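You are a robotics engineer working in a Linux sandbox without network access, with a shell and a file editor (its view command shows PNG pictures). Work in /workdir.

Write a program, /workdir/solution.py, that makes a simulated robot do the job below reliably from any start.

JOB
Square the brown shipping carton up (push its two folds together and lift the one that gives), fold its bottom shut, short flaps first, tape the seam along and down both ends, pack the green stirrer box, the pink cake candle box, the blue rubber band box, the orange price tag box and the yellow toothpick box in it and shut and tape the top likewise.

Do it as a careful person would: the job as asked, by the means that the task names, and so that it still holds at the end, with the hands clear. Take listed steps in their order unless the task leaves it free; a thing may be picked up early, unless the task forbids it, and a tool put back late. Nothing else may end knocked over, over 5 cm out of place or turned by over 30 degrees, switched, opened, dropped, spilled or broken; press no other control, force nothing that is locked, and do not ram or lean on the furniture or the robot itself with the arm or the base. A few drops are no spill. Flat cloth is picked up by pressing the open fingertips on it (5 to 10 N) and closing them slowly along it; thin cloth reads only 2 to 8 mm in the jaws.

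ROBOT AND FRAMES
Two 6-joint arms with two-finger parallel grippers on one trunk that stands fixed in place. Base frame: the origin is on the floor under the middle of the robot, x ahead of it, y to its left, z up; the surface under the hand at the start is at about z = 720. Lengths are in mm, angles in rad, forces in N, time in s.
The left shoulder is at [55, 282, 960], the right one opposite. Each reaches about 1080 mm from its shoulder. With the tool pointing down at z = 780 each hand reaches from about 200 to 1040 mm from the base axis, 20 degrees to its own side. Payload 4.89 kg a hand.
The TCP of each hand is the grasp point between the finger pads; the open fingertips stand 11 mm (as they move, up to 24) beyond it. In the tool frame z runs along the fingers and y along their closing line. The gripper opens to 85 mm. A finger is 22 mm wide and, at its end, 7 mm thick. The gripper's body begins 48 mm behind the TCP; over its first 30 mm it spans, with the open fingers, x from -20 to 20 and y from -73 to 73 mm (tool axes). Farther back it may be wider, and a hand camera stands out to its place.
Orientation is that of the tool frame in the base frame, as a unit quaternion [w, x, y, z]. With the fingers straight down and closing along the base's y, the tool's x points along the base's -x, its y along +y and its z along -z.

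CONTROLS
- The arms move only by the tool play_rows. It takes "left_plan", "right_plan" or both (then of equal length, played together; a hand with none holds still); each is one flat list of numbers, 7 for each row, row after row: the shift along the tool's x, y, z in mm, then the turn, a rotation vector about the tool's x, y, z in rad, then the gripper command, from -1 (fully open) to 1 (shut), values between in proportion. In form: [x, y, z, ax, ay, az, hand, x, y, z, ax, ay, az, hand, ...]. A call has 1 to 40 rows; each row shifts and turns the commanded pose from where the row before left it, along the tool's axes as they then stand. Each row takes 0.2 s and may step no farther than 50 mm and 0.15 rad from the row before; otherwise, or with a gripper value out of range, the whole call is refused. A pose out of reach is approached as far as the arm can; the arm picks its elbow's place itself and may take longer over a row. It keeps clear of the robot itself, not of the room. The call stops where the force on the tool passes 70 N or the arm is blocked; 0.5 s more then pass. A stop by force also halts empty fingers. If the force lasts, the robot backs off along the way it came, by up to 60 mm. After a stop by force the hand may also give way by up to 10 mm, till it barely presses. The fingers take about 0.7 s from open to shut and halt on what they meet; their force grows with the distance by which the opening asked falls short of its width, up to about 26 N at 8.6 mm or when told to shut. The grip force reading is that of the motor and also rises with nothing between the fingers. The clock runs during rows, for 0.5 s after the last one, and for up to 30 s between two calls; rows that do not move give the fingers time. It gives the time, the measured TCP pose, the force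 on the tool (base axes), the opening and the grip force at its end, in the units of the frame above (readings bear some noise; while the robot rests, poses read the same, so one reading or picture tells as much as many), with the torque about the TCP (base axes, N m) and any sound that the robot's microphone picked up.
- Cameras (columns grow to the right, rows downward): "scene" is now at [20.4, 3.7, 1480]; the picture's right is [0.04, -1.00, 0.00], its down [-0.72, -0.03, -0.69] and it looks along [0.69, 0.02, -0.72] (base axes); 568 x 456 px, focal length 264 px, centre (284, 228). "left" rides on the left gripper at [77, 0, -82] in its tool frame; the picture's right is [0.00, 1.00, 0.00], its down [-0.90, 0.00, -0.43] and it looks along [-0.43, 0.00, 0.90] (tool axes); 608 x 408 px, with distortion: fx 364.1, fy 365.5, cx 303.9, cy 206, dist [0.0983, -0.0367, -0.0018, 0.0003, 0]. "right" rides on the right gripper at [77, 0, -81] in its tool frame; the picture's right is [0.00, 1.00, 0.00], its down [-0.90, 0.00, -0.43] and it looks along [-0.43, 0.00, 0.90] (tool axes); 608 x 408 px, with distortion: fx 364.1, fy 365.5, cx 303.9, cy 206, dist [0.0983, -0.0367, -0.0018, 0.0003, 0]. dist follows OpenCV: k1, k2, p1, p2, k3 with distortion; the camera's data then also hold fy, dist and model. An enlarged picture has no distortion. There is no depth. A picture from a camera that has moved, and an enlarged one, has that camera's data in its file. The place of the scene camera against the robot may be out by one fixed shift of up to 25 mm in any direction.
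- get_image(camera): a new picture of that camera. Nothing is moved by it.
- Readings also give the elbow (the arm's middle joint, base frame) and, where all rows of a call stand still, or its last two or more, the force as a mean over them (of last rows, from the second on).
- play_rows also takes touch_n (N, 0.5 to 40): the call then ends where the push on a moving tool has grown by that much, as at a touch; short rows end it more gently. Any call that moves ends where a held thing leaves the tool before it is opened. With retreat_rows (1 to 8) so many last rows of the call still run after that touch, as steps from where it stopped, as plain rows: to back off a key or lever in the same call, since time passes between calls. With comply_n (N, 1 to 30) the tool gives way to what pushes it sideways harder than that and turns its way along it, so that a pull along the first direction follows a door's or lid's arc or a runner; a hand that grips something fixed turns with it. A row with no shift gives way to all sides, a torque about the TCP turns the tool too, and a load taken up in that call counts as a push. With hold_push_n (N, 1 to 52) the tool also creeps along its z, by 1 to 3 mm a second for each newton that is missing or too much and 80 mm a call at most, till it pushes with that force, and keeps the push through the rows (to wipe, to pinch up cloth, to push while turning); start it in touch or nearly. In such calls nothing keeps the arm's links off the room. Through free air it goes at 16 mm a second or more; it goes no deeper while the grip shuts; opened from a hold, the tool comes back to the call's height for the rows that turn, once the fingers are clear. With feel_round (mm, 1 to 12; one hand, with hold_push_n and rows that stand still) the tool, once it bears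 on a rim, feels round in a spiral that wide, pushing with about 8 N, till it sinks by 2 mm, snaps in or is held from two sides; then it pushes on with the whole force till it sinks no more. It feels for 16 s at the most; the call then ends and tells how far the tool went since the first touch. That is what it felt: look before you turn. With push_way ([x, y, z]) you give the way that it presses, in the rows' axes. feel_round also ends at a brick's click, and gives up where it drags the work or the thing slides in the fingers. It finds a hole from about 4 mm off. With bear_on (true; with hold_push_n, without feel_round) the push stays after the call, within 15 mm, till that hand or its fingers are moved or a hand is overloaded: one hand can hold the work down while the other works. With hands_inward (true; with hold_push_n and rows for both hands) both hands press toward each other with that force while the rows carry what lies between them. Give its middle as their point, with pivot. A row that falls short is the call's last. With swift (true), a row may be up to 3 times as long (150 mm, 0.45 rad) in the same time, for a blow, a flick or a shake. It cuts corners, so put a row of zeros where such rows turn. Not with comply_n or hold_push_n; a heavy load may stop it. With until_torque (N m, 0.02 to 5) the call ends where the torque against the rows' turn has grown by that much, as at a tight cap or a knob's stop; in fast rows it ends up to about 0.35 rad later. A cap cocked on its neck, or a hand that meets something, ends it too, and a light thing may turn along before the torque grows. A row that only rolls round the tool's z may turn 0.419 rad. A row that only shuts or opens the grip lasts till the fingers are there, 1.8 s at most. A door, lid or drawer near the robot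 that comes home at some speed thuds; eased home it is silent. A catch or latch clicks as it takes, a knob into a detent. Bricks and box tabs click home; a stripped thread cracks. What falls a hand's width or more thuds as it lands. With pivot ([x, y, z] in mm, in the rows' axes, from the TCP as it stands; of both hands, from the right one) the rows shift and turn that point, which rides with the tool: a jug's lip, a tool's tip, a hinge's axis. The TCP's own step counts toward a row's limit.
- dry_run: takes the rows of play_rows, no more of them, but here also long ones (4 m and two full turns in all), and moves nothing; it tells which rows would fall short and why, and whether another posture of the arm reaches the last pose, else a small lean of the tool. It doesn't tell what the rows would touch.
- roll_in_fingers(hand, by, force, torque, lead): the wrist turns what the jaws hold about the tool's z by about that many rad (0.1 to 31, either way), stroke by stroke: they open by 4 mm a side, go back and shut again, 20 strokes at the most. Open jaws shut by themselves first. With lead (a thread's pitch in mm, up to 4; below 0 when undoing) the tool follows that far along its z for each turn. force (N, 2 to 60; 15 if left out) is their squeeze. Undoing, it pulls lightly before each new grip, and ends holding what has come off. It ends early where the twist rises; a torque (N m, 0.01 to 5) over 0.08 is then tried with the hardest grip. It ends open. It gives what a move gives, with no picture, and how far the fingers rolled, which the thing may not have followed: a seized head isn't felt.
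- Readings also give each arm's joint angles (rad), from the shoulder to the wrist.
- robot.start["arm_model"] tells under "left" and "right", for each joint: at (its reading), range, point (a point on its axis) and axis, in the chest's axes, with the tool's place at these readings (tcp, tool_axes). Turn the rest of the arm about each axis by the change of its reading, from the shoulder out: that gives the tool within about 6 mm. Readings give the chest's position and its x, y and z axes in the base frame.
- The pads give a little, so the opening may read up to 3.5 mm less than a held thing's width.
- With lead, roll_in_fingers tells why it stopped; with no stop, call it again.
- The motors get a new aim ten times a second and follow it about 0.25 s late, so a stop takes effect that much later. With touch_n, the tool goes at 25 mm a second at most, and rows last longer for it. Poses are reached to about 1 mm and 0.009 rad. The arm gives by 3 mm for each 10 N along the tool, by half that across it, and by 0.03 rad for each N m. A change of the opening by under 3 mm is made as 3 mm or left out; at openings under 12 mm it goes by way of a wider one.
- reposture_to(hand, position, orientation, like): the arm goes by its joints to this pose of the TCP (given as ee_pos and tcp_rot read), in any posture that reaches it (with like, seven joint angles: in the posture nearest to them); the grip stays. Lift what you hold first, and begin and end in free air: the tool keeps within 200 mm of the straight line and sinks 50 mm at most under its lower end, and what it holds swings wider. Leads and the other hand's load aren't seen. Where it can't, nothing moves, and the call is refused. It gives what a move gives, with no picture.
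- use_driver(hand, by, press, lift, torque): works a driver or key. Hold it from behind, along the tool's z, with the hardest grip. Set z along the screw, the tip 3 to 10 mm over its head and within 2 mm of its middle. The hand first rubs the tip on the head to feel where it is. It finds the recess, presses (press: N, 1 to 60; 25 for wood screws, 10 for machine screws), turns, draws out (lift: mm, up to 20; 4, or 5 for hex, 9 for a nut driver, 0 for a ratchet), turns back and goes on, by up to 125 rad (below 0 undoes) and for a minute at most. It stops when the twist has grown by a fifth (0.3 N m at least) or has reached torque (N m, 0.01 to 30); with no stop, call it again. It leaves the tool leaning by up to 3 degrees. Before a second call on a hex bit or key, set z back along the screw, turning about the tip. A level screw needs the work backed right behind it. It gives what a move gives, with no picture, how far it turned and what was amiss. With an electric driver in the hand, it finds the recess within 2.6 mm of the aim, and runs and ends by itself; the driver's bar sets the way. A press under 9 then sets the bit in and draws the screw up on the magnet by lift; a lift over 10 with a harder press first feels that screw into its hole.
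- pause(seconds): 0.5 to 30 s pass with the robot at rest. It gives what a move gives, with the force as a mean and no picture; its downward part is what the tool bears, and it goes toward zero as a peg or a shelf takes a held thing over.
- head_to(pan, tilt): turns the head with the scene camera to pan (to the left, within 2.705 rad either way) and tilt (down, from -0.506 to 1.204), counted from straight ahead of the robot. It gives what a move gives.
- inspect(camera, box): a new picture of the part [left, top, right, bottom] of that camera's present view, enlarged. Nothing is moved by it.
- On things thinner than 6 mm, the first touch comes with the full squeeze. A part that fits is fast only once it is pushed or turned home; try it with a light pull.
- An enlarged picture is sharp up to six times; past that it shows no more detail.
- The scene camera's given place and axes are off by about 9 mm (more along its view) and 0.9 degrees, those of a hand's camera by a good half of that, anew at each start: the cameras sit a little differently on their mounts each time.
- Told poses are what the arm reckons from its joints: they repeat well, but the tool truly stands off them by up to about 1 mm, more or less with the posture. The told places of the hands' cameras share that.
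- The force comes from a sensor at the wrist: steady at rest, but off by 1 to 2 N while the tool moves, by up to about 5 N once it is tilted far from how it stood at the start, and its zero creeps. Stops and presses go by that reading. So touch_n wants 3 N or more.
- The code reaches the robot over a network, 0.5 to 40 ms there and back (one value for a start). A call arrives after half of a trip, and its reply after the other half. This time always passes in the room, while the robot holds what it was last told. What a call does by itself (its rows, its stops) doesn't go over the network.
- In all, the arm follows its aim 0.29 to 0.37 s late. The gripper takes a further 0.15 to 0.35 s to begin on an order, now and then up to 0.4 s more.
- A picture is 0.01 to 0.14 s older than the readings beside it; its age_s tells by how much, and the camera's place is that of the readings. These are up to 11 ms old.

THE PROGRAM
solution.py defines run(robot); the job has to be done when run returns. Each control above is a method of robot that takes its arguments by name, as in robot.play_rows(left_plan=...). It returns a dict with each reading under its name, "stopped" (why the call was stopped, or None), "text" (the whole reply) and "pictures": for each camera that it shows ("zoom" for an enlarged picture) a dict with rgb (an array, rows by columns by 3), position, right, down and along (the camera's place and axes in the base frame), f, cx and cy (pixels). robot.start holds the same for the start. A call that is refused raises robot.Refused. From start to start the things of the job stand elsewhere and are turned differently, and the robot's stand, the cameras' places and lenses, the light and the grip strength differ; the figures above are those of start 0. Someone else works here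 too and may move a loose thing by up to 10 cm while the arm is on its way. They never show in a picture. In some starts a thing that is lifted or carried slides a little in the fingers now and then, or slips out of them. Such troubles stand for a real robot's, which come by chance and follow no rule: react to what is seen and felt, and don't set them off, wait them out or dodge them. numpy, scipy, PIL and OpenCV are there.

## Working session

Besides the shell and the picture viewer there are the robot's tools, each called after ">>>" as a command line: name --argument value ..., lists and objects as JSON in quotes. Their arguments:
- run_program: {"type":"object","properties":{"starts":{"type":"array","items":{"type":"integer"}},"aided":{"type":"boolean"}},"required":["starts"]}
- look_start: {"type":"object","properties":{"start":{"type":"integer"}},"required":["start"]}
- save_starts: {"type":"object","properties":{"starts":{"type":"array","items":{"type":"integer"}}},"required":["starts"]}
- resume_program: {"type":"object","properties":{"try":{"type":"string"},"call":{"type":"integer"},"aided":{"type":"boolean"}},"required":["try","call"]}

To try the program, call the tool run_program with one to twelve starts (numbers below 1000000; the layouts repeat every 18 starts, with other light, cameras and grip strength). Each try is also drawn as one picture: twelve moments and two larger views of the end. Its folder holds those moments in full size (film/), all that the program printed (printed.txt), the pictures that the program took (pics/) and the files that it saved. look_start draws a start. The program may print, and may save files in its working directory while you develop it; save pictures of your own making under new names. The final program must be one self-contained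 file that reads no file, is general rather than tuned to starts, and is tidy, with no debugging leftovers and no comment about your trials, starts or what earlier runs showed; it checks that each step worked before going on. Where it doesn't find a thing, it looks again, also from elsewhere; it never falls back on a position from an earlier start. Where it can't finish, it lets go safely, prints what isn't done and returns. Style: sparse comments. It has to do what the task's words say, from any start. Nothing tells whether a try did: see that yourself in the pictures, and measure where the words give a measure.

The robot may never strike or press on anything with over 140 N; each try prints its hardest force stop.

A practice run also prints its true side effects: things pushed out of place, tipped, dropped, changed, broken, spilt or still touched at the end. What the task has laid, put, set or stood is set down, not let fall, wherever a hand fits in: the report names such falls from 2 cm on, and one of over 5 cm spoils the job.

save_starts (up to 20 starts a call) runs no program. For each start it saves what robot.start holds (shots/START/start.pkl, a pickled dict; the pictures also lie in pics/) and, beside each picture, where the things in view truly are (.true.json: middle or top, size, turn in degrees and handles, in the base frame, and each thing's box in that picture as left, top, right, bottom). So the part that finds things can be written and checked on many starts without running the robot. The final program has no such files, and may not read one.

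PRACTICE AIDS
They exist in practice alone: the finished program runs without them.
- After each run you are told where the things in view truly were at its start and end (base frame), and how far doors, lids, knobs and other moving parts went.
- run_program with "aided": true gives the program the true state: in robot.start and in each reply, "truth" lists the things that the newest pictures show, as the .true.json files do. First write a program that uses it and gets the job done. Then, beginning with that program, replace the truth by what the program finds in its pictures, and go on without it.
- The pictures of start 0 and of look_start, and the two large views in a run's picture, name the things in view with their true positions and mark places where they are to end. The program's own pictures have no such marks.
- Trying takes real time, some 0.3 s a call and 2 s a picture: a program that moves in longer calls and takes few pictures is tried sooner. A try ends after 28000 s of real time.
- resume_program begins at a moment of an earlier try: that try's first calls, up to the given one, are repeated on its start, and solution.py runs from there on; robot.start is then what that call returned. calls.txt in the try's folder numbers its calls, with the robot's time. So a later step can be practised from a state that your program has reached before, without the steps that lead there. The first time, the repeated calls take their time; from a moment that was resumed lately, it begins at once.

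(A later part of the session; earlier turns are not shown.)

```bash
cd /workdir; cat dev/core.py; cat dev/sight.py
```

```text
import re

import cv2
import numpy as np
from scipy.optimize import least_squares, minimize
from scipy.spatial.transform import Rotation

HANDS = ('left', 'right')
SIDE = {'left': 1, 'right': -1}
DOWN = np.diag([-1., 1., -1.])
OPEN, SHUT = 85., 0.


class Trouble(Exception):
    pass


def V(*a):
    return np.array(a, float)


def Rx(deg):
    return Rotation.from_euler('x', deg, degrees=True).as_matrix()


def Ry(deg):
    return Rotation.from_euler('y', deg, degrees=True).as_matrix()


def Rz(deg):
    return Rotation.from_euler('z', deg, degrees=True).as_matrix()


def sin(deg):
    return np.sin(np.radians(deg))


def cos(deg):
    return np.cos(np.radians(deg))


def wrap(deg, period=180):
    return (deg + period / 2) % period - period / 2


UP = V(0, 0, 1)


def reach(gap):
    """How far the fingertips stand beyond the TCP at this opening."""
    return 23.7 - 57.15 * (0.9936 - np.sqrt(1 - (gap / 114.3 - 0.113) ** 2))


def tip_at(point, R, gap, x=0., y=0.):
    """The pose that puts the point (x, y) of the fingertips' plane on the given point."""
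    return point - R @ V(x, y, reach(gap)), R, gap


def flat_side(hand, lean=0.):
    """Fingers down, closing along x, camera outward, leaning outward."""
    return Rx(-SIDE[hand] * lean) @ Rz(-90 * SIDE[hand]) @ DOWN


def looking_at(point, R, distance):
    """The pose with these axes whose camera looks at the point."""
    return point - R @ (V(77, 0, -82) + distance * V(-0.43, 0, 0.9)), R


def shifted(pose, by):
    return (pose[0] + by,) + tuple(pose[1:])


class Arms:
    """Straight-line moves of both hands. A pose is (position, axes, opening)."""

    def __init__(self, robot):
        self.robot = robot
        self.now = robot.start if 'left_ee_pos' in robot.start else robot.pause(seconds=0.5)
        self.aim = {h: self.pose(h) + (min(self.gap(h), OPEN),) for h in HANDS}

    def pose(self, hand):
        w, x, y, z = self.now[hand + '_tcp_rot']
        return V(*self.now[hand + '_ee_pos']), Rotation.from_quat([x, y, z, w]).as_matrix()

    def force(self, hand):
        return V(*self.now[hand + '_contact_force'])

    def gap(self, hand):
        return self.now[hand + '_finger_gap']

    def lag(self, hand):
        return self.pose(hand)[0] - self.aim[hand][0]

    def rest(self, seconds=0.5):
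        self.now = self.robot.pause(seconds=seconds)

    def play(self, paths, **options):
        """Plays one pose a row; returns why it stopped, or None."""
        count, first = len(next(iter(paths.values()))), 0
        while first < count:
            plans, last = {}, min(count, first + 40)
            for hand, path in paths.items():
                (p, R, _), rows = self.aim[hand], []
                for p1, R1, gap in path[first:last]:
                    rows += [*R.T @ (p1 - p), *Rotation.from_matrix(R.T @ R1).as_rotvec(), 1 - 2 * gap / OPEN]
                    p, R = p1, R1
                plans[hand + '_plan'] = [round(float(v), 5) for v in rows]
                self.aim[hand] = path[last - 1]
            self.now = self.robot.play_rows(**plans, **options)
            why = self.now['stopped']
            if why:
                row = re.search(r'row (\d+)', why)
                self.row = first + (int(row.group(1)) if row else 1) - 1
                for hand in HANDS:
                    gap = paths[hand][min(self.row, count - 1)][2] if hand in paths else self.aim[hand][2]
                    self.aim[hand] = self.pose(hand) + (gap,)
                return why
            first = last

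    def rows(self, ways, step, turn):
        at = {h: self.aim[h] for h in ways}
        paths = {h: [] for h in ways}
        for i in range(max(map(len, ways.values()))):
            goal = {h: (tuple(w[min(i, len(w) - 1)]) + at[h][len(w[min(i, len(w) - 1)]):]) for h, w in ways.items()}
            spin = {h: Rotation.from_matrix(at[h][1].T @ goal[h][1]).as_rotvec() for h in ways}
            n = max(max(np.linalg.norm(goal[h][0] - at[h][0]) / step, np.linalg.norm(spin[h]) / turn) for h in ways)
            n = max(1, int(np.ceil(n)))
            for h in ways:
                paths[h] += [(at[h][0] + (goal[h][0] - at[h][0]) * k / n,
                              at[h][1] @ Rotation.from_rotvec(spin[h] * k / n).as_matrix(), goal[h][2])
                             for k in range(1, n + 1)]
            at = goal
        return paths

    def move(self, left=None, right=None, step=45., turn=0.14, touch=None):
        """Goes through the poses (a short tuple keeps the rest). With touch, returns whether it touched."""
        ways = {h: w if isinstance(w, list) else [w] for h, w in zip(HANDS, (left, right)) if w is not None}
        paths = self.rows(ways, step, turn)
        for _ in range(6):
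            why = self.play(paths, **({'touch_n': touch} if touch else {}))
            if not why:
                break
            if 'left the tool' in why:
                paths = self.rows({h: path[self.row:] or path[-1:] for h, path in paths.items()}, 48, 0.145)
            elif touch and 'as much as was asked' in why:
                return True
            else:
                raise Trouble(why)
        for hand in ways:
            if np.linalg.norm(self.lag(hand)) > 25:
                self.aim[hand] = self.pose(hand) + self.aim[hand][2:]
                raise Trouble('the %s hand fell short of its aim' % hand)
        return False

    def go(self, hand, way, **options):
        return self.move(**{hand: way}, **options)

    def by(self, hand, shift):
        return (self.aim[hand][0] + shift,)

    def grip(self, hand, gap):
        self.play({hand: [self.aim[hand][:2] + (gap,)]})

    def settle(self, **poses):
        """Takes up the arms' give, so that loaded hands truly stand at these poses."""
        self.move(**{h: shifted(p, -np.clip(self.lag(h), -8, 8)) for h, p in poses.items()}, step=4)


# ---------------------------------------------------------------- pictures

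class View:
    """A picture, its camera, and the correction (mm, mrad) of that camera's mount."""

    def __init__(self, picture, fix):
        self.picture, self.fix = picture, fix
        rgb = np.float32(picture['rgb']) / 255
        self.lab, self.hsv = cv2.cvtColor(rgb, cv2.COLOR_RGB2Lab), cv2.cvtColor(rgb, cv2.COLOR_RGB2HSV)
        self.size = V(*rgb.shape[1::-1])
        self.focal, self.centre = V(picture['f'], picture.get('fy', picture['f'])), V(picture['cx'], picture['cy']) - 0.5
        self.lens = V(*picture['dist']) if picture.get('dist') is not None else np.zeros(5)
        self.told = np.array([picture[k] for k in ('right', 'down', 'along')], float).T

    @property
    def eye(self):
        return self.picture['position'] + self.told @ self.fix[:3]

    @property
    def axes(self):
        return self.told @ Rotation.from_rotvec(self.fix[3:] / 1000).as_matrix()

    def project(self, points):
        x, y, z = np.moveaxis((points - self.eye) @ self.axes, -1, 0)
        x, y = x / np.maximum(z, 1), y / np.maximum(z, 1)
        k1, k2, p1, p2, k3 = self.lens
        r2 = np.minimum(x * x + y * y, 1.5)
        k = 1 + r2 * (k1 + r2 * (k2 + r2 * k3))
        bent = x * k + 2 * p1 * x * y + p2 * (r2 + 2 * x * x), y * k + p1 * (r2 + 2 * y * y) + 2 * p2 * x * y
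        return np.stack(bent, -1) * self.focal + self.centre

    def rays(self, pixels):
        flat = cv2.undistortPoints(((pixels - self.centre) / self.focal).reshape(-1, 1, 2), np.eye(3), self.lens)[:, 0]
        return np.c_[flat, np.ones(len(flat))] @ self.axes.T

    def back(self, pixels, level, axis=2):
        rays = self.rays(pixels)
        return self.eye + rays * ((level - self.eye[axis]) / rays[:, axis])[:, None]

    def inside(self, pixels, margin=2):
        return np.all((pixels > margin) & (pixels < self.size - 1 - margin), -1)

    def scale(self, point):
        """Pixels to the millimetre."""
        return self.focal[0] / ((point - self.eye) @ self.axes[:, 2])

    def mask(self, colour):
        hue, spread, saturation, value = COLOURS[colour]
        h, s, v = np.moveaxis(self.hsv, -1, 0)
        return np.uint8((abs(wrap(h - hue, 360)) < spread) & (s > saturation) & (v > value))

    def sample(self, image, pixels):
        grid = np.float32(pixels).reshape(len(pixels), -1, 2)
        return cv2.remap(image, grid, None, cv2.INTER_LINEAR).reshape(pixels.shape[:-1] + image.shape[2:])

    def share(self, mask, points):
        return self.sample(np.float32(mask), self.project(points)[None]).mean()

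    def blobs(self, colour, z, least):
        """Pixels of each patch of this colour that covers at least so many square millimetres at height z."""
        mask = cv2.morphologyEx(self.mask(colour), cv2.MORPH_OPEN, np.ones((2, 2), np.uint8))
        count, labels, stats, middles = cv2.connectedComponentsWithStats(cv2.dilate(mask, np.ones((5, 5), np.uint8)))
        found = []
        for i in np.argsort(-stats[:, 4]):
            if i and stats[i, 4] > 40 and self.rays(middles[i])[0, 2] < -0.1:
                pixels = np.argwhere((labels == i) & (mask > 0))[:, ::-1] - 0.5
                if len(pixels) > least * self.scale(self.back(middles[i], z)[0]) ** 2:
                    found.append(pixels)
        return found


# A shape is a list of blocks, each (middle, axes, half size).

def block(middle, axes, size):
    return middle, axes, V(*size) / 2


def corners(shape):
    signs = np.array(np.meshgrid(*[(-1, 1)] * 3)).reshape(3, -1).T
    return np.vstack([middle + (signs * half) @ axes.T for middle, axes, half in shape])


def hidden(points, eye, shape):
    covered = np.zeros(len(points), bool)
    for middle, axes, half in shape:
        start, way = np.linalg.solve(axes, (points - middle).T).T, np.linalg.solve(axes, (eye - points).T).T
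        ends = (np.array([0.3 - half, half - 0.3])[:, None] - start) / (way + 1e-9)
        covered |= np.maximum(ends.min(0).max(1), 0) < ends.max(0).min(1)
    return covered


class Outline:
    """Points on the edges of a shape as one view shows them."""

    def __init__(self, view, shape, spacing=5.):
        self.view, rows = view, []
        for i, (middle, axes, half) in enumerate(shape):
            eye = np.linalg.solve(axes, view.eye - middle)
            for k in np.flatnonzero(half > 10):
                a, b = (k + 1) % 3, (k + 2) % 3
                for sa, sb in ((1, 1), (1, -1), (-1, 1), (-1, -1)):
                    facing = [s * eye[j] > half[j] for s, j in ((sa, a), (sb, b)) if half.all() or not half[j]]
                    if any(facing):
                        t = np.linspace(-1, 1, int(2 * half[k] / spacing) + 2)[1:-1]
                        row = np.zeros((len(t), 5))
                        row[:, k], row[:, a], row[:, b], row[:, 3], row[:, 4] = t, sa, sb, i, k
                        rows.append(row)
        rows = np.vstack(rows)
        self.local, self.block = rows[:, :3], rows[:, 3].astype(int)
        points = self.points(shape)
        self.pixels = view.project(points)
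        along = view.project(points + np.array([s[1].T for s in shape])[self.block, rows[:, 4].astype(int)]) - self.pixels
        self.across = along[:, ::-1] * V(1, -1) / (np.linalg.norm(along, axis=1, keepdims=True) + 1e-9)
        self.scale = view.scale(shape[0][0])
        self.keep(view.inside(self.pixels) & ~hidden(points, view.eye, shape))

    def keep(self, which):
        self.local, self.block, self.pixels, self.across = (a[which] for a in (self.local, self.block, self.pixels, self.across))

    def points(self, shape):
        middles, axes, halves = (np.array(part)[self.block] for part in zip(*shape))
        return middles + np.einsum('nij,nj->ni', axes, self.local * halves)

    def steps(self, pixels, reach):
        """How sharply the colour changes across the edges, at half pixels to either side of these places."""
        offsets = np.arange(-reach - 1, reach + 1.1, 0.5)
        grid = pixels[:, None, None] + offsets[:, None, None] * self.across[:, None, None]
        grid = grid + V(-2, -1, 0, 1, 2)[:, None] * (self.across[:, ::-1] * V(1, -1))[:, None, None]
        colour = self.view.sample(self.view.lab, grid).mean(2)
        return offsets[2:-2], np.linalg.norm(colour[:, 4:] - colour[:, :-4], axis=2)

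    def snap(self, reach):
        """Moves the points onto the picture's edges within reach (mm) and drops those that find none."""
        self.asked = len(self.pixels)
        if not self.asked:
            return self
        reach = max(1.5, round(reach * self.scale))
        offsets, steps = self.steps(self.pixels, reach + 1)
        peaks = (steps[:, 1:-1] >= steps[:, :-2]) & (steps[:, 1:-1] > steps[:, 2:])
        worth = peaks * np.minimum(steps[:, 1:-1], 25) * np.exp(-0.5 * (offsets[1:-1] / reach) ** 2)
        best, n = worth.argmax(1) + 1, np.arange(len(steps))
        before, at, after = steps[n, best - 1], steps[n, best], steps[n, best + 1]
        shift = offsets[best] + 0.25 * (after - before) / np.maximum(2 * at - before - after, 1e-3)
        self.pixels = self.pixels + shift[:, None] * self.across
        self.keep(worth.max(1) > 3)
        return self

    def misses(self, shape):
        return np.sum((self.view.project(self.points(shape)) - self.pixels) * self.across, 1)

    def found(self, shape):
        return np.sum(abs(self.misses(shape)) < max(1, 1.2 * self.scale))


def search(model, x, views, span, turn, step=3.):
    """Tries the model (x, y, yaw, ...) on a grid of places and turns; returns where its edges show best."""
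    x, best = V(*x), (-1, x)
    shifts = np.array(np.meshgrid(*[np.arange(-s, s + 0.1, step) for s in np.broadcast_to(span, 2)])).reshape(2, -1).T
    maps = []
    for view in views:
        soft = cv2.GaussianBlur(view.lab, (0, 0), max(0.8, 0.4 * step * view.scale(model(x)[0][0])))
        du, dv = cv2.Sobel(soft, -1, 1, 0), cv2.Sobel(soft, -1, 0, 1)
        sharp = np.array([np.linalg.norm(du * cos(t) + dv * sin(t), axis=2) for t in range(0, 180, 15)])
        maps.append(np.tanh(sharp / 20) - np.tanh(np.roll(sharp, 6, 0) / 20) / 2)
    for yaw in np.linspace(-turn, turn, int(turn / 1.5) * 2 + 1):
        trial = x + np.r_[0, 0, yaw, np.zeros(len(x) - 3)]
        shape, score = model(trial), np.zeros(len(shifts))
        for view, sharp in zip(views, maps):
            line = Outline(view, shape, 10.)
            way = np.int32(np.round(np.degrees(np.arctan2(*line.across.T[::-1])) / 15)) % 12
            pixels = view.project(line.points(shape) + np.c_[shifts, np.zeros(len(shifts))][:, None])
            u, v = np.moveaxis(np.int32(np.clip(pixels + 0.5, 0, view.size - 1)), -1, 0)
            score += (sharp[way, v, u] * view.inside(pixels)).sum(1)
        trial[:2] += shifts[score.argmax()]
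        best = max(best, (score.max(), trial), key=lambda b: b[0])
    return best[1]


def solve(misses, x, prior, spread):
    residual = lambda p: np.r_[misses(prior + p * spread), p]
    return prior + spread * least_squares(residual, (x - prior) / spread, loss='soft_l1', f_scale=0.5, max_nfev=25).x


def fit(model, x, spread, views, reaches=(4, 3, 2, 1.5)):
    """Draws the model onto the pictures' edges; returns its figures and the share of its edges that were found."""
    prior = x = V(*x)
    for reach in reaches:
        lines = [Outline(view, model(x)).snap(reach) for view in views]
        misses = lambda p: np.concatenate([line.misses(shape) for shape in [model(p)] for line in lines])
        x = solve(misses, x, prior, V(*spread))
    return x, sum(line.found(model(x)) for line in lines) / max(20, sum(line.asked for line in lines))
```

```bash
cd /workdir; cat dev/things.py; cat dev/eyes.py
```

```text
# ---------------------------------------------------------------- the things of the job

TABLE = 720.

# The carton: half length and width to the middle of the card, which is 2 * SKIN thick.
HALF_X, HALF_Y, SKIN, FLAP = 106.75, 71.75, 1.75, 70.
SHORT_HINGE, LONG_HINGE = 47., 51.  # from the middle of the walls
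OPEN_END, SHUT_END, END_WALL = LONG_HINGE + FLAP, LONG_HINGE + SKIN, HALF_X + SKIN
SHORT_FLAP, LONG_FLAP = 134., 204.

GOODS = {'green': (118, 45, 30), 'pink': (100, 50, 26), 'blue': (75, 52, 34),
         'orange': (82, 40, 28), 'yellow': (75, 42, 30)}
BOARDS, BOARD_TOP = {'left': (330, 150), 'right': (180, 110)}, TABLE + 12

# The gun's frame: x along the handle toward the roller, z up as it lies.
HANDLE, HUB, ROLLER, ROLLER_R = V(-86, -18, 0), V(37.5, 11.5, 27), V(141.5, -49, 0), 12.
GUN_MIDDLE, HANDLE_GAP = TABLE + 29, 22.
GUN_GRIP, GUN_AXES = V(-50, -18, 2), Ry(-45) @ DOWN

# hue, its spread, least saturation, least value
COLOURS = {'wood': (38, 14, 0.22, 0.35), 'rim': (30, 16, 0.35, 0.12), 'tape': (32, 9, 0.6, 0.12), 'red': (2, 12, 0.55, 0.22),
           'green': (128, 38, 0.25, 0.12), 'pink': (338, 24, 0.17, 0.35), 'blue': (220, 12, 0.45, 0.14),
           'orange': (24, 9, 0.62, 0.3), 'yellow': (51, 9, 0.58, 0.28)}


class Frame:
    def __init__(self, origin, yaw, pitch=0., roll=0.):
        self.o, self.yaw, self.pitch, self.R = V(*origin), yaw, pitch, Rz(yaw) @ Ry(pitch) @ Rx(roll)

    def __call__(self, x, y, z=0.):
        return self.o + self.R @ V(x, y, z)

    def local(self, point):
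        return (point - self.o) @ self.R

    def near(self, other, distance, turn):
        return np.linalg.norm((self.o - other.o)[:2]) < distance and abs(wrap(self.yaw - other.yaw)) < turn


# A model makes a shape of its figures, which begin with x, y and yaw.

def board_model(hand):
    return lambda x: [block(V(x[0], x[1], BOARD_TOP - 1 + sum(x[3:])), Rz(x[2]), (*BOARDS[hand], 0))]


def flat_model(x):
    """The two upper panels of the folded carton, which gapes a little."""
    at = Frame((x[0], x[1], TABLE), x[2])
    return [block(at(0, -70, 12.5), at.R, (2 * OPEN_END, LONG_FLAP, 0)),
            block(at(0, 105, 9.7), at.R @ Rx(-2.3), (2 * (SHORT_HINGE + FLAP), SHORT_FLAP, 0))]


def lying_model(far_end):
    """The carton on an end wall, open toward the robot. Further figure: its skew."""
    def model(x):
        axes = Rz(x[2]) @ np.array([[1, 0, 0], [0, 1, sin(x[3])], [0, 0, cos(x[3])]])
        middle = V(x[0], x[1], TABLE + END_WALL) + axes @ V((far_end - OPEN_END + 2) / 2, 0, 0)
        return [block(middle, axes, (far_end + OPEN_END - 2, 2 * (HALF_Y + SKIN), 2 * END_WALL))]
    return model


def standing_model(lower_end):
    """Further figures: its skew and, unless it is shut, the inward angles of the left and the right flap."""
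    def model(x):
        o, R = V(x[0], x[1], TABLE + lower_end), Rz(x[2]) @ np.array([[1, -sin(x[3]), 0], [0, cos(x[3]), 0], [0, 0, 1]])
        low, high, width = 4 - lower_end, SHORT_HINGE + SKIN, 2 * (HALF_Y + SKIN)
        shape = [block(o + UP * (low + high) / 2, R, (2 * END_WALL, width, high - low))]
        for s, angle in zip((1, -1), x[4:]):
            flap = R @ Rx(s * angle)
            shape += [block(o + R @ V(0, s * HALF_Y, LONG_HINGE) + flap[:, 2] * FLAP / 2, flap, (LONG_FLAP, 2 * SKIN, FLAP)),
                      block(o + R @ V(s * HALF_X, 0, SHORT_HINGE + FLAP / 2), R, (2 * SKIN, SHORT_FLAP, FLAP))]
        return shape if len(x) > 4 else shape + [block(o + UP * LONG_HINGE, R, (LONG_FLAP, width, 2 * SKIN))]
    return model


def goods_model(size):
    """Further figures: z, pitch and roll."""
    return lambda x: [block(V(x[0], x[1], x[3]), Rz(x[2]) @ Ry(x[4]) @ Rx(x[5]), size)]


# ---------------------------------------------------------------- finding things

def grid(xs, ys, zs):
    return np.stack(np.meshgrid(xs, ys, zs, indexing='ij'), -1).reshape(-1, 3)


def extent(view, pixels, z):
    """Middle, yaw, length and width of a patch that lies at height z."""
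    (x, y), (a, b), angle = cv2.minAreaRect(np.float32(view.back(pixels, z)[:, :2]))
    return V(x, y, z), wrap(angle + 90 * (b > a)), max(a, b), min(a, b)


class Map:
    """The table from above, as one view shows it."""
    CELL = 4.

    def __init__(self, view, z):
        self.view = view
        self.places = np.dstack(np.meshgrid(np.arange(420, 1200, self.CELL), np.arange(-760, 560, self.CELL), [z], indexing='ij'))

    def cover(self, *colours):
        return self.view.sample(np.float32(np.max([self.view.mask(c) for c in colours], 0)), self.view.project(self.places))

    def beyond(self, x, size, places=None):
        offsets = (self.places[..., :2] if places is None else places) - x[:2]
        return np.max(abs(offsets @ Rz(x[2])[:2, :2]) - V(*size) / 2, -1)

    def rectangle(self, cover, size, turn):
        """The x, y and yaw of the rectangle that suits the cover best."""
        n = int(np.hypot(*size) / 2 / self.CELL) + 6
        offsets, best = np.moveaxis(np.mgrid[-n:n + 1, -n:n + 1], 0, -1) * self.CELL, (-1, None)
        for yaw in range(-turn, turn + 1, 3):
            out = self.beyond(V(0, 0, yaw), size, offsets)
            body, rim, ring = out < 0, (out < 0) & (out > -16), (out > 0) & (out < 12)
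            kernel = np.float32(body / body.sum() + rim / rim.sum() - ring / ring.sum())
            score = cv2.filter2D(cover, -1, kernel, borderType=cv2.BORDER_CONSTANT)
            if score.max() > best[0]:
                best = score.max(), V(*self.places.reshape(-1, 3)[score.argmax(), :2], yaw)
        return best[1]


class Eyes:
    """Each finder returns None where the pictures do not bear it out."""

    def __init__(self, robot, arms):
        self.robot, self.arms = robot, arms
        self.fix = {camera: np.zeros(6) for camera in ('scene',) + HANDS}
        robot.head_to(pan=0., tilt=0.8)
        arms.rest()
        self.whole = View(robot.get_image(camera='scene')['pictures']['scene'], self.fix['scene'])

    def forget(self):
        for fix in self.fix.values():
            fix[:] = 0

    def hands(self, *hands):
        self.arms.rest()
        return [View(self.robot.get_image(camera=h)['pictures'][h], self.fix[h]) for h in hands]

    def scene(self, shape, margin):
        """An enlarged picture of the shape and its surroundings."""
        pixels = self.whole.project(corners([(middle, axes, half + margin) for middle, axes, half in shape]))
        box = np.clip([pixels.min(0), pixels.max(0)], 0, self.whole.size).ravel()
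        return View(self.robot.inspect(camera='scene', box=[int(v) for v in box])['pictures']['zoom'], self.fix['scene'])

    def table(self):
        return self.scene([block(V(800, -130, TABLE), np.eye(3), (520, 1040, 0))], 10)

    def boards(self, view):
        """Rough places of the goods boards, one on either side of the flat carton."""
        above, size = Map(view, BOARD_TOP - 3), (2 * OPEN_END, 350)
        flat = above.rectangle(above.cover('wood'), size, 45)
        cover = above.cover('wood', *GOODS) * (above.beyond(flat, size) > 3)
        beside = lambda hand: abs(above.places[..., 1] - flat[1] - SIDE[hand] * 320) < 200
        return {h: above.rectangle(np.float32(cover * beside(h)), BOARDS[h], 24) for h in HANDS}

    def calibrate(self, sightings, rough):
        """Corrects the three cameras so that all (hand, view) pairs agree on that hand's board; returns the boards."""
        def shapes(x):
            for i, fix in enumerate(self.fix.values()):
                fix[:] = x[6 + 6 * i:12 + 6 * i]
            return {h: board_model(h)(x[3 * i:3 * i + 3]) for i, h in enumerate(HANDS)}

        def misses(x):
            shape = shapes(x)
            return np.concatenate([line.misses(shape[h]) for h, line in lines])

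        prior = x = np.r_[rough['left'], rough['right'], np.zeros(18)]
        spread = np.r_[[50, 50, 10] * 2, [15] * 3, [12] * 3, ([4] * 3 + [7] * 3) * 2]
        lines = []
        for hand, view in sightings:
            model = board_model(hand)
            seen = np.r_[search(model, rough[hand], [view], 54, 6), 0]
            seen, share = fit(model, seen, (15, 15, 3, 10), [view], reaches=(6, 4, 3, 2))
            log('board', hand, seen, share)
            if share > 0.55:
                lines.append((hand, Outline(view, model(seen)).snap(2)))
        if len(lines) < len(sightings) - 1:
            return None
        for _ in range(3):
            x = solve(misses, x, prior, spread)
            shape = shapes(x)
            lines = [(h, Outline(view, shape[h]).snap(1.5)) for h, view in sightings]
        log('calibrated', x, V(*[100 * line.found(shape[h]) / line.asked for h, line in lines]))
        if all(line.found(shape[h]) > 0.5 * line.asked for h, line in lines):
            return {h: Frame((*x[3 * i:3 * i + 2], BOARD_TOP), x[3 * i + 2]) for i, h in enumerate(HANDS)}

    def front_edge(self, view, behind):
        """Where the table's wooden rim lies, this side of the given x."""
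        above = Map(view, TABLE)
        xs, ys = above.places[:, 0, 0], above.places[0, :, 1]
        rim = (above.cover('rim')[:, abs(ys + 130) < 400].mean(1) > 0.75) & (xs < behind)
        return xs[rim].max() + Map.CELL / 2 if rim.any() else None

    def flat(self):
        above = Map(self.table(), TABLE + 10)
        x = above.rectangle(above.cover('wood'), (2 * OPEN_END, 350), 45)
        views = [self.scene(flat_model(x), 25)]
        x, share = fit(flat_model, search(flat_model, x, views, 15, 5), (5, 5, 3), views)
        log('flat', x, share)
        if share > 0.4:
            return Frame((x[0], x[1], TABLE), x[2])

    def carton(self, model, guess, more, hands=()):
        """The carton's figures; more holds first guesses of those after the yaw."""
        start = V(*guess.o[:2], guess.yaw, *more)
        near = self.hands(*hands) if hands else []
        for span, turn, step in ((27, 9, 3.), (120, 30, 6.)):
            views = [self.scene(model(start), span)] + near
            x = search(model, start, views, span, turn, step)
            x, share = fit(model, x, (6, 6, 3, 5, 8, 8)[:len(x)], views, reaches=(6, 4, 3, 2, 1.5))
            log('carton', x, share)
            if share > (0.35 if hands else 0.48):
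                return x

    def goods_at(self, name, size, x, views, span, turn):
        """Fits a box near x; returns how well it shows, and its figures."""
        model = goods_model(size)
        x = search(model, x, views, span, turn, 2.)
        x, share = fit(model, x, (5, 5, 5, 3, 4, 0.7), views, reaches=(3, 3, 2, 1.5))
        middle, axes, half = model(x)[0]
        top = middle + (grid(np.linspace(-0.9, 0.9, 15), np.linspace(-0.85, 0.85, 9), [1]) * half) @ axes.T
        coloured = max(view.share(view.mask(name), top) for view in views)
        label = max(view.share(np.uint8((view.hsv[..., 1] < 0.25) & (view.hsv[..., 2] > 0.45)), top) for view in views)
        return share * min(1, coloured / 0.25) * min(1, coloured + label + 0.3) * (1 if label > 0.1 else 0.75), x

    def goods_near(self, name, thing, size, views):
        worth, x = self.goods_at(name, size, (*thing.o[:2], thing.yaw, thing.o[2], thing.pitch, 0), views, 16, 12)
        log(name, 'near', x, worth)
        if worth > 0.65:
            return Frame((x[0], x[1], x[3]), x[2], x[4], x[5]), size
        return self.goods(name, views, (thing.o[2] - size[2] / 2,), size != GOODS[name])

    def held(self, size, p, R, view):
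        """The middle of a held box in the tool's axes, and how far it is turned between the fingers."""
        model = lambda x: [block(p + R @ V(x[0], 0, x[1]), R @ Ry(x[2]), size)]
        usual = V(0, reach(size[1]) + size[2] / 2 - BITE, 0)
        best = 0.45, usual
        for start in ((0, 0, 0), (10, 0, 0), (-10, 0, 0), (0, 7, 0), (0, 3, 14), (0, 3, -14)):
            x, share = fit(model, usual + start, (4, 3, 4), [view], reaches=(5, 3, 2, 1))
            log('held', x - usual, share)
            best = max(best, (share - 0.1 * any(start), x), key=lambda found: found[0])
            if best[0] > 0.7:
                break
        return V(best[1][0], 0, best[1][1]), best[1][2]

    def goods(self, name, views, levels=(BOARD_TOP,), fallen=False):
        """Looks for a box that rests at one of these levels; returns its frame and its size in that frame."""
        a, b, c = GOODS[name]
        best = 0.5, None, None
        for size in ((a, b, c), (a, c, b), (b, c, a))[:3 if fallen else 1]:
            for level in levels:
                tried = []
                for view in views:
                    for pixels in view.blobs(name, level + size[2], 300)[:3]:
                        middle, yaw, length, _ = extent(view, pixels, level + 0.75 * size[2])
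                        if 0.5 * size[0] < length < a + 55 and all(np.linalg.norm(middle - t) > 20 for t in tried):
                            tried.append(middle)
                            worth, x = self.goods_at(name, size, (*middle[:2], yaw, level + size[2] / 2, 0, 0), views, 18, 36)
                            log(name, size, x, worth)
                            best = max(best, (worth - 0.05 * (size[1] != b), x, size), key=lambda found: found[0])
        _, x, size = best
        return size and (Frame((x[0], x[1], x[3]), x[2], x[4], x[5]), size)

    def gun(self, view):
        """By its red handle and the red hub of its roll."""
        patches = view.blobs('red', GUN_MIDDLE, 1200)
        handles = [e for e in (extent(view, p, GUN_MIDDLE) for p in patches) if 110 < e[2] < 185 and e[3] < 65]
        hubs = [e for e in (extent(view, p, GUN_MIDDLE + HUB[2]) for p in patches) if 55 < e[3] and e[2] < 85]
        for handle, along, _, _ in handles:
            for hub, _, _, _ in hubs:
                seen, known = (hub - handle)[:2], (HUB - HANDLE)[:2]
                yaw = wrap(np.degrees(np.arctan2(*seen[::-1]) - np.arctan2(*known[::-1])), 360)
                if abs(np.linalg.norm(seen) - np.linalg.norm(known)) < 14 and abs(wrap(yaw - along)) < 10:
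                    return Frame((hub + handle - Rz(yaw) @ (HUB + HANDLE)) / 2, yaw)

    def roller(self, place, axes):
        """How far the held gun's roller is from this place, along the gun's x and z."""
        view = self.scene([block(place, axes, (0, 0, 0))], 70)
        axis = axes[:, 2]
        toward = view.eye - place - axis * ((view.eye - place) @ axis)
        toward /= np.linalg.norm(toward)
        down = np.cross(axis, toward) * np.sign(np.cross(axis, toward) @ axes[:, 0])
        steps = np.arange(-70, 70.1, 0.5)
        points = place + 0.8 * ROLLER_R * toward + steps[:, None, None] * down + steps[:, None] * axis
        cover = view.sample(np.float32(view.mask('tape')), view.project(points))
        t, s = np.mgrid[-20:20.1:0.5, -32:32.1:0.5]
        band = (t < ROLLER_R) & (abs(s) < 24)
        zones = (band & (t > -8), 1), ((t > ROLLER_R) & (abs(s) < 24), -0.5), ((abs(t - 2) < 10) & (abs(s) > 24), -0.5)
        score = cv2.filter2D(cover, -1, np.float32(sum(zone * weight / zone.sum() for zone, weight in zones)))[80:-80, 80:-80]
        row, column = np.unravel_index(score.argmax(), score.shape)
        log('roller', steps[80 + row] / (down @ axes[:, 0]), steps[80 + column], score.max())
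        if score.max() > 0.6:
            return V(steps[80 + row] / (down @ axes[:, 0]), steps[80 + column])

    def taped(self, view, box, xs, zs):
        """The share of these places (z from the top) that have tape on both sides of the seam."""
        mask = view.mask('tape')
        shares = [view.share(mask, box.o + grid([x], [-14, -9, 9, 14], [SHUT_END + z]) @ box.R.T) for x in xs for z in zs]
        log('tape', ''.join(str(int(s * 4)) for s in shares))
        return np.mean(V(*shares) > 0.6)
```

```bash
cd /workdir; sed -n 1,340p dev/job.py
```

```text
# ---------------------------------------------------------------- the job

FOOT = 90.  # where the lower middle crease of the flat carton ends, from its middle
BITE = 17.  # how far the fingertips reach down the goods
CARRY = TABLE + SHUT_END + OPEN_END + 45


def on_flap(angle, radius, lean=0.):
    """(inward, up) from the hinge of a fingertip that pushes a flap's outer face; 0 degrees is upright."""
    if angle >= -lean:
        return V(radius * sin(angle) - SKIN * cos(angle), radius * cos(angle) + SKIN * sin(angle))
    return on_flap(angle, FLAP, -angle) + (FLAP - radius) * V(sin(lean), -cos(lean))


def arc(start, end, step=8.):
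    return np.linspace(start, end, int(np.ceil(abs(end - start) / step)) + 1)[1:]


def in_reach(hand, pose):
    wrist = pose[0] - 242 * pose[1][:, 2]
    return np.linalg.norm(wrist - V(60, 420 * SIDE[hand], 960)) < 897


class Job:
    def __init__(self, robot):
        self.arms = Arms(robot)
        self.eyes = Eyes(robot, self.arms)
        self.put_back = None

    def both(self, *pairs, **options):
        return self.arms.move(*map(list, zip(*pairs)), **options)

    def clear(self):
        """Hands high, out of the scene camera's way."""
        self.arms.move(left=(V(660, 300, TABLE + 450), DOWN, OPEN), right=(V(660, -260, TABLE + 450), DOWN, OPEN))

    def park(self):
        """Fingers down beside the carton: the way between postures that lie half a turn apart."""
        self.arms.move(**{h: (V(self.edge + 90, self.lane + SIDE[h] * 240, TABLE + 260), DOWN) for h in HANDS})

    def survey(self):
        a, e = self.arms, self.eyes
        for distance in (380, 340, 420):
            self.clear()
            whole = e.table()
            rough = e.boards(whole)
            sightings = [(h, e.scene(board_model(h)(rough[h]), 50)) for h in HANDS]
            for turn, back, inward in ((50, 20, -10), (0, 0, 60), (-90, 20, 40)):
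                a.move(**{h: looking_at(V(rough[h][0] - back, rough[h][1] - SIDE[h] * inward, BOARD_TOP),
                                        Rz(SIDE[h] * turn) @ DOWN, distance) for h in HANDS})
                sightings += zip(HANDS, e.hands(*HANDS))
            self.boards = e.calibrate(sightings, rough)
            self.edge = self.boards and e.front_edge(whole, self.boards['left'](-160, 0)[0])
            if self.edge:
                break
            e.forget()
        else:
            raise Trouble('the goods boards and the table edge were not found')
        self.gun = e.gun(whole)
        self.lane = max(-118., (self.boards['left'](0, -75)[1] + self.boards['right'](0, 55)[1]) / 2)
        self.spot = np.clip(700., self.edge + 100, self.edge + 140), self.lane
        log('survey', self.edge, self.lane, self.gun and (self.gun.o, self.gun.yaw))

    def at_spot(self, height):
        return Frame((*self.spot, TABLE + height), 0)

    def see_carton(self, model, guess, more, hands=()):
        """Finds the carton again; returns its frame and its further figures."""
        x = self.eyes.carton(model, guess, more, hands)
        if x is None:
            if hands:
                self.arms.move(right=looking_at(guess(-30, 0, SHUT_END), flat_side('right', 30), 380))
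            else:
                self.park()
                self.arms.move(**{h: looking_at(guess.o, flat_side(h, 15), 440) for h in HANDS})
            x = self.eyes.carton(model, guess, more, HANDS)
            if not hands:
                self.park()
        if x is None:
            raise Trouble('the carton is not to be seen as it should be')
        return Frame((x[0], x[1], guess.o[2]), x[2]), x[3:]

    def see_standing(self, guess, *flaps, hands=()):
        box, more = self.see_carton(standing_model(guess.o[2] - TABLE), guess, (0, *flaps), hands)
        if abs(more[0]) > 12:
            raise Trouble('the carton is out of square')
        box.flaps = more[1:]
        return box

    # ---- squaring up

    def see_flat(self):
        flat = self.eyes.flat()
        if not flat:
            self.clear()
            flat = self.eyes.flat()
        if not flat:
            raise Trouble('the flat carton was not found')
        return flat

    def lay_out(self):
        """Slides the flat carton to where there is room for a hand at each fold."""
        a, board = self.arms, self.boards['right']
        goal = Frame((board(-90, 55)[0] + 12, max(board(-90, 55)[1], board(50, 55)[1]) + 179, TABLE), 0)
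        grip = lambda f, z: tip_at(f(0, 0, z), f.R @ DOWN, OPEN)
        flat = self.see_flat()
        for tries in range(7):
            miss = goal.o - flat.o
            if np.all(abs(V(*miss[:2], flat.yaw)) < V(5, 3, 1.5) * (1 + 0.15 * max(0, tries - 2))):
                return flat
            a.move(right=[grip(flat, 120), grip(flat, 26)] if a.aim['right'][0][2] > TABLE + 150 else grip(flat, 26))
            before, flat = flat, self.see_flat()
            if not flat.near(before, 10, 4) or not a.move(right=grip(flat, 2), step=5, touch=4):
                a.move(right=grip(before, 160))
                continue
            z = a.aim['right'][0][2] - reach(OPEN) - TABLE - 5
            end = Frame(goal.o + np.clip(0.08 * miss, -8, 8), np.clip(-0.2 * flat.yaw, -2, 2))
            a.move(right=[grip(flat, z), grip(end, z)], step=14, turn=0.04)
            a.move(right=grip(end, 70))
            flat = self.see_flat()
        raise Trouble('the flat carton could not be slid into place')

    def square_up(self):
        for _ in range(3):
            flat = self.lay_out()
            if self.push_open(flat):
                guess = Frame(flat(0, FOOT - 55, END_WALL), flat.yaw)
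                self.box, (skew,) = self.see_carton(lying_model(OPEN_END), guess, (0,))
                if abs(skew) > 20:
                    raise Trouble('the carton sprang back')
                return
        raise Trouble('the flat carton does not stay in its place')

    def push_open(self, flat):
        """Pushes the folds together, lifts the left one, and bends the creases past square so that they stay."""
        a = self.arms

        def fold(hand, y, z, lean):
            x, gap = (-4, 44.) if hand == 'left' else (-32, SHUT)
            return tip_at(flat(x, y, z), flat.R @ flat_side(hand, lean), gap, -11)

        a.move(left=[fold('left', 179, 90, 2), fold('left', 179, 18, 2)],
               right=[fold('right', -183, 90, -1), fold('right', -183, 18, -1)])
        again = self.eyes.flat()
        if again and not again.near(flat, 7, 3):
            a.move(**{h: a.by(h, 150 * UP) for h in HANDS})
            self.park()
            return False
        a.move(left=fold('left', 179, -4, 2), step=4, touch=3)
        floor = a.pose('left')[0][2] - fold('left', 179, 0.5, 2)[0][2]
        log('floor', floor)
        a.move(left=fold('left', 179, floor + 3.5, 2), right=fold('right', -183, floor + 1.2, -1), step=8)

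        def opened(angle):
            """The hands at the two folds, with the left wall pair standing at this angle."""
            foot = V(np.interp(angle, [0, 20, 80], [-35, -35, FOOT]), 3.5)
            high, low = foot + 210 * V(cos(angle), sin(angle)), foot - V(140, 0)
            span = np.linalg.norm(high - low)
            press = max(5., span - 328) / 2
            high = high + (low - high) / span * press
            lean = np.interp(angle, [0, 30, 100], [-1, -1, 42])
            lift = 1.2 + 22 * max(0., sin(lean))
            slack = 3.5 * sin(angle) - min(press, np.interp(angle, [40, 90], [12, 1])) + lift * max(0., -cos(angle))
            return fold('left', high[0], floor + high[1], 2), fold('right', low[0] - slack, floor + lift, lean)

        a.move(*opened(0), step=3)
        log('push', a.force('left'), a.force('right'))
        for angles in (arc(0, 12, 2), arc(12, 40, 4), arc(40, 100, 5)):
            self.both(*map(opened, angles), step=20)
            log('opened', angles[-1], a.force('left'), a.force('right'), note(self))

        def on_top(angle, above):
            point = flat(-4, FOOT + 210 * cos(angle) - 62, floor + 3.5 + 210 * sin(angle) + above)
            return tip_at(point, flat.R @ flat_side('right', 32), 44., 11)

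        a.move(right=[fold('right', -112, 60, 30), fold('right', -120, 240, 22), on_top(100, 40), on_top(100, 14)])
        log('alone', a.force('left'), note(self))
        if not a.move(right=on_top(100, -8), step=3, touch=3):
            raise Trouble('the carton did not stand up')
        top = (a.aim['right'][0] - on_top(100, 0)[0])[2]
        a.move(right=on_top(100, top - 3), step=3)
        log('top', top, a.force('left'), a.force('right'), note(self))
        a.move(left=[a.by('left', V(0, 15, 5)), a.by('left', V(0, 70, 40))], step=20)
        log('right alone', a.force('right'), note(self))
        bent = lambda angle: on_top(angle, top - np.interp(angle, [100, 125], [3, 1]))
        a.move(right=[bent(t) for t in arc(100, 116, 4)])
        log('over', a.force('right'), note(self))
        a.move(right=[bent(t) for t in arc(116, 134, 4)])
        log('over', a.force('right'), note(self))
        a.rest(8)
        a.move(right=[bent(t) for t in arc(134, 86, 4)])
        log('back', a.force('right'), note(self))
        a.move(right=[on_top(84, 10), on_top(84, 50)], step=10)
        self.park()
        log('rest', note(self))
        return True

    # ---- turning over

    def tumble(self, start, goal, below, ahead, roll=-45):
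        """Takes the carton between both hands and turns it by a quarter, its near end going up."""
        a = self.arms

        def palms(frame, roll, half):
            poses = []
            for s in (1, -1):
                out, up = V(0, s, 0), Ry(roll) @ UP
                z, x = -cos(30) * out - sin(30) * up, -sin(30) * out + cos(30) * up
                poses.append(tip_at(frame(0, s * half), frame.R @ np.array([x, np.cross(z, x), z]).T, 50., 11))
            return poses

        raised = lambda f, z: Frame(f.o + z * UP, f.yaw)
        hold = HALF_Y + SKIN - 4
        self.both(palms(raised(start, 110), roll / 2, 120), palms(start, roll, 100))
        self.both(palms(start, roll, hold), step=6)
        log('squeeze', a.force('left'), a.force('right'))
        way = []
        for t in np.r_[0, arc(0, 90, 7.5)]:
            o = start.o + (goal.o - start.o) * t / 90
            o[2] = TABLE + below * cos(t) + ahead * sin(t) + 8
            way.append(palms(Frame(o, start.yaw + (goal.yaw - start.yaw) * t / 90), t + roll, hold))
        self.both(*way, step=30)
        log('turned', a.force('left'), a.force('right'))
        self.both(palms(raised(goal, -0.5), 90 + roll, hold), step=3)
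        self.both(palms(goal, 90 + roll, 85), step=6)
        self.both(palms(raised(goal, 100), 10, 120))
        log('tumbled', note(self))

    def stand_bottom_up(self):
        self.tumble(self.box, self.at_spot(OPEN_END), END_WALL, OPEN_END)
        self.park()
        self.box = self.see_standing(self.at_spot(OPEN_END), 0, 0)

    def turn_over(self):
        self.park()
        self.tumble(self.see_standing(self.box), self.at_spot(END_WALL), OPEN_END, END_WALL)
        lying, _ = self.see_carton(lying_model(SHUT_END), self.at_spot(END_WALL), (0,))
        self.tumble(lying, self.at_spot(SHUT_END), END_WALL, SHUT_END, -60)
        self.park()
        self.box = self.see_standing(self.at_spot(SHUT_END), 0, 0)

    # ---- flaps

    def rest_beside(self, *hands):
        self.arms.move(**{h: (self.box(-20, SIDE[h] * 250, OPEN_END + 80), flat_side(h)) for h in hands or HANDS})

    def spread(self):
        """Bends the long flaps outward, which makes room for the hands' cameras."""
        a, box = self.arms, self.box

        def inside(angle, radius=50., clear=0.):
            out, up = on_flap(angle, radius) - V(clear, 0)
            return [tip_at(box(0, SIDE[h] * (HALF_Y + out), LONG_HINGE + up), box.R @ flat_side(h, 22), SHUT, 11)
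                    for h in HANDS]

        self.both(inside(0, 130, 0), inside(0, 90, 16), inside(0, 50, 16))
        self.both(*map(inside, arc(0, 100)), step=15)
        log('spread', a.force('left'), a.force('right'), note(self))
        self.both(*map(inside, arc(100, 40, 10)), inside(15, 130))
        self.rest_beside()
        self.box = self.see_standing(box, -47, -47)

    def gather(self):
        """Brings the spread long flaps upright again."""
        a, box = self.arms, self.box

        def outside(angle, clear=0.):
            inward, up = on_flap(angle, 58) - V(clear, 0)
            return [tip_at(box(0, SIDE[h] * (HALF_Y - inward), LONG_HINGE + up), box.R @ flat_side(h, 3), SHUT, -11)
                    for h in HANDS]

        self.both([shifted(p, 90 * UP) for p in outside(-65, 12)], outside(-65, 12))
        self.both(*map(outside, arc(-65, 6)), step=12)
        log('gather', a.force('left'), a.force('right'), note(self))
        a.rest(4)
        self.both(*map(outside, arc(6, -45, 10)), [shifted(p, 80 * UP) for p in outside(-45, 12)])
        self.box = self.see_standing(box, -10, -10)

    def shut(self):
        """Folds the short flaps, then the long ones; ends with the left hand holding both long flaps down."""
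        a, box = self.arms, self.box

        def near(angle, radius=62., clear=0.):
            inward, up = on_flap(angle, radius) - V(clear, 0)
            return tip_at(box(inward - HALF_X, 34, SHORT_HINGE + up), box.R @ flat_side('left', 12), OPEN, 11, -OPEN / 2)

        def far(angle, radius=44., clear=0.):
            inward, up = on_flap(angle, radius) - V(clear, 0)
            return tip_at(box(HALF_X - inward, -40, SHORT_HINGE + up), box.R @ flat_side('right', 12), SHUT, 11, 6.5)

        def backing(angle, radius=48., clear=0.):
            inward, up = on_flap(angle, radius) - V(clear, 0)
            return tip_at(box(inward - HALF_X, -5, SHORT_HINGE + up), box.R @ Ry(-42) @ DOWN, 54., -11)

        a.move(left=[shifted(backing(0, 90, 50), V(0, 120, 0)), backing(0, 60, 40), backing(0, 48, 16)],
               right=[shifted(far(0, 100), V(-40, -160, 0)), shifted(far(0, 50, 20), V(0, -100, 0)), far(0, 44, 20)])
        log('ready', note(self))
        a.move(left=[backing(t) for t in np.r_[0, arc(0, 48)]], right=[far(t) for t in np.r_[0, arc(0, 48)]], step=10)
        log('half', a.force('left'), a.force('right'), note(self))
        a.move(right=[far(t) for t in arc(48, 94)], step=15)
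        log('far', a.force('left'), a.force('right'), note(self))
        a.move(left=[backing(t) for t in arc(48, 8, 10)] + [backing(0, 110, 20), near(0, 125, 10), near(0, 52, 10)])
        log('again', a.force('left'), a.force('right'), note(self))
        a.move(left=[near(t, np.interp(t, [0, 48], [52, 62])) for t in arc(0, 90, 7)], step=15)
        log('near', a.force('left'), a.force('right'), note(self))
        a.move(right=[far(94, 44), shifted(far(90), V(0, -5, 95))], left=shifted(near(90), -3.5 * UP))
        log('short', a.force('left'), a.lag('left'), note(self))

        def right_flap(angle, press):
            """The fingers' end bears on the flap's top edge, which keeps the carton from sliding away."""
            lean = np.clip(33 - angle, 22, 55)
            radius = np.interp(angle, [50, 90], [FLAP, 50])
            touch = min(11, (FLAP - radius) / sin(angle + lean)) if angle + lean < 90 else -11
            off = SKIN + touch * cos(angle + lean)
            inward, up = radius * sin(angle) - off * cos(angle), radius * cos(angle) + off * sin(angle)
            R = box.R @ flat_side('right', lean)
            return tip_at(box(30, inward - HALF_Y, LONG_HINGE + up) + press * R[:, 2], R, SHUT)

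        left_start, right_start = box.flaps
        start = right_flap(right_start, -30)
        a.move(right=[(V(*start[0][:2], box.o[2] + OPEN_END + 70), start[1]), start, right_flap(right_start, -8)])
        a.move(right=right_flap(right_start, 3.5), step=3)
        log('edge', a.force('left'), a.force('right'), note(self))
        for angles in (arc(right_start, 20, 5), arc(20, 50, 6), arc(50, 90, 6)):
            a.move(right=[right_flap(t, 3.5) for t in angles], step=15)
            log('right flap', a.force('left'), a.force('right'), note(self))
        a.move(right=a.by('right', -3.5 * UP), step=3)
        log('right flap', a.force('left'), a.force('right'), note(self))

        def left_flap(angle, clear=0.):
            inward, up = on_flap(angle, np.interp(angle, [20, 80], [58, 45])) - V(clear, 0)
            return tip_at(box(-80, HALF_Y - inward, LONG_HINGE + up), box.R @ Ry(-30) @ DOWN, 54., 11, 27)

        start = left_flap(left_start, 14)
        a.move(left=[a.by('left', V(0, 8, 100)), (V(*start[0][:2], box.o[2] + OPEN_END + 45), *start[1:]), start])
        free = a.force('left')
        a.move(left=[left_flap(t) for t in arc(left_start, 40)], step=15)
        log('left half', a.force('left'), a.force('right'), note(self))
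```

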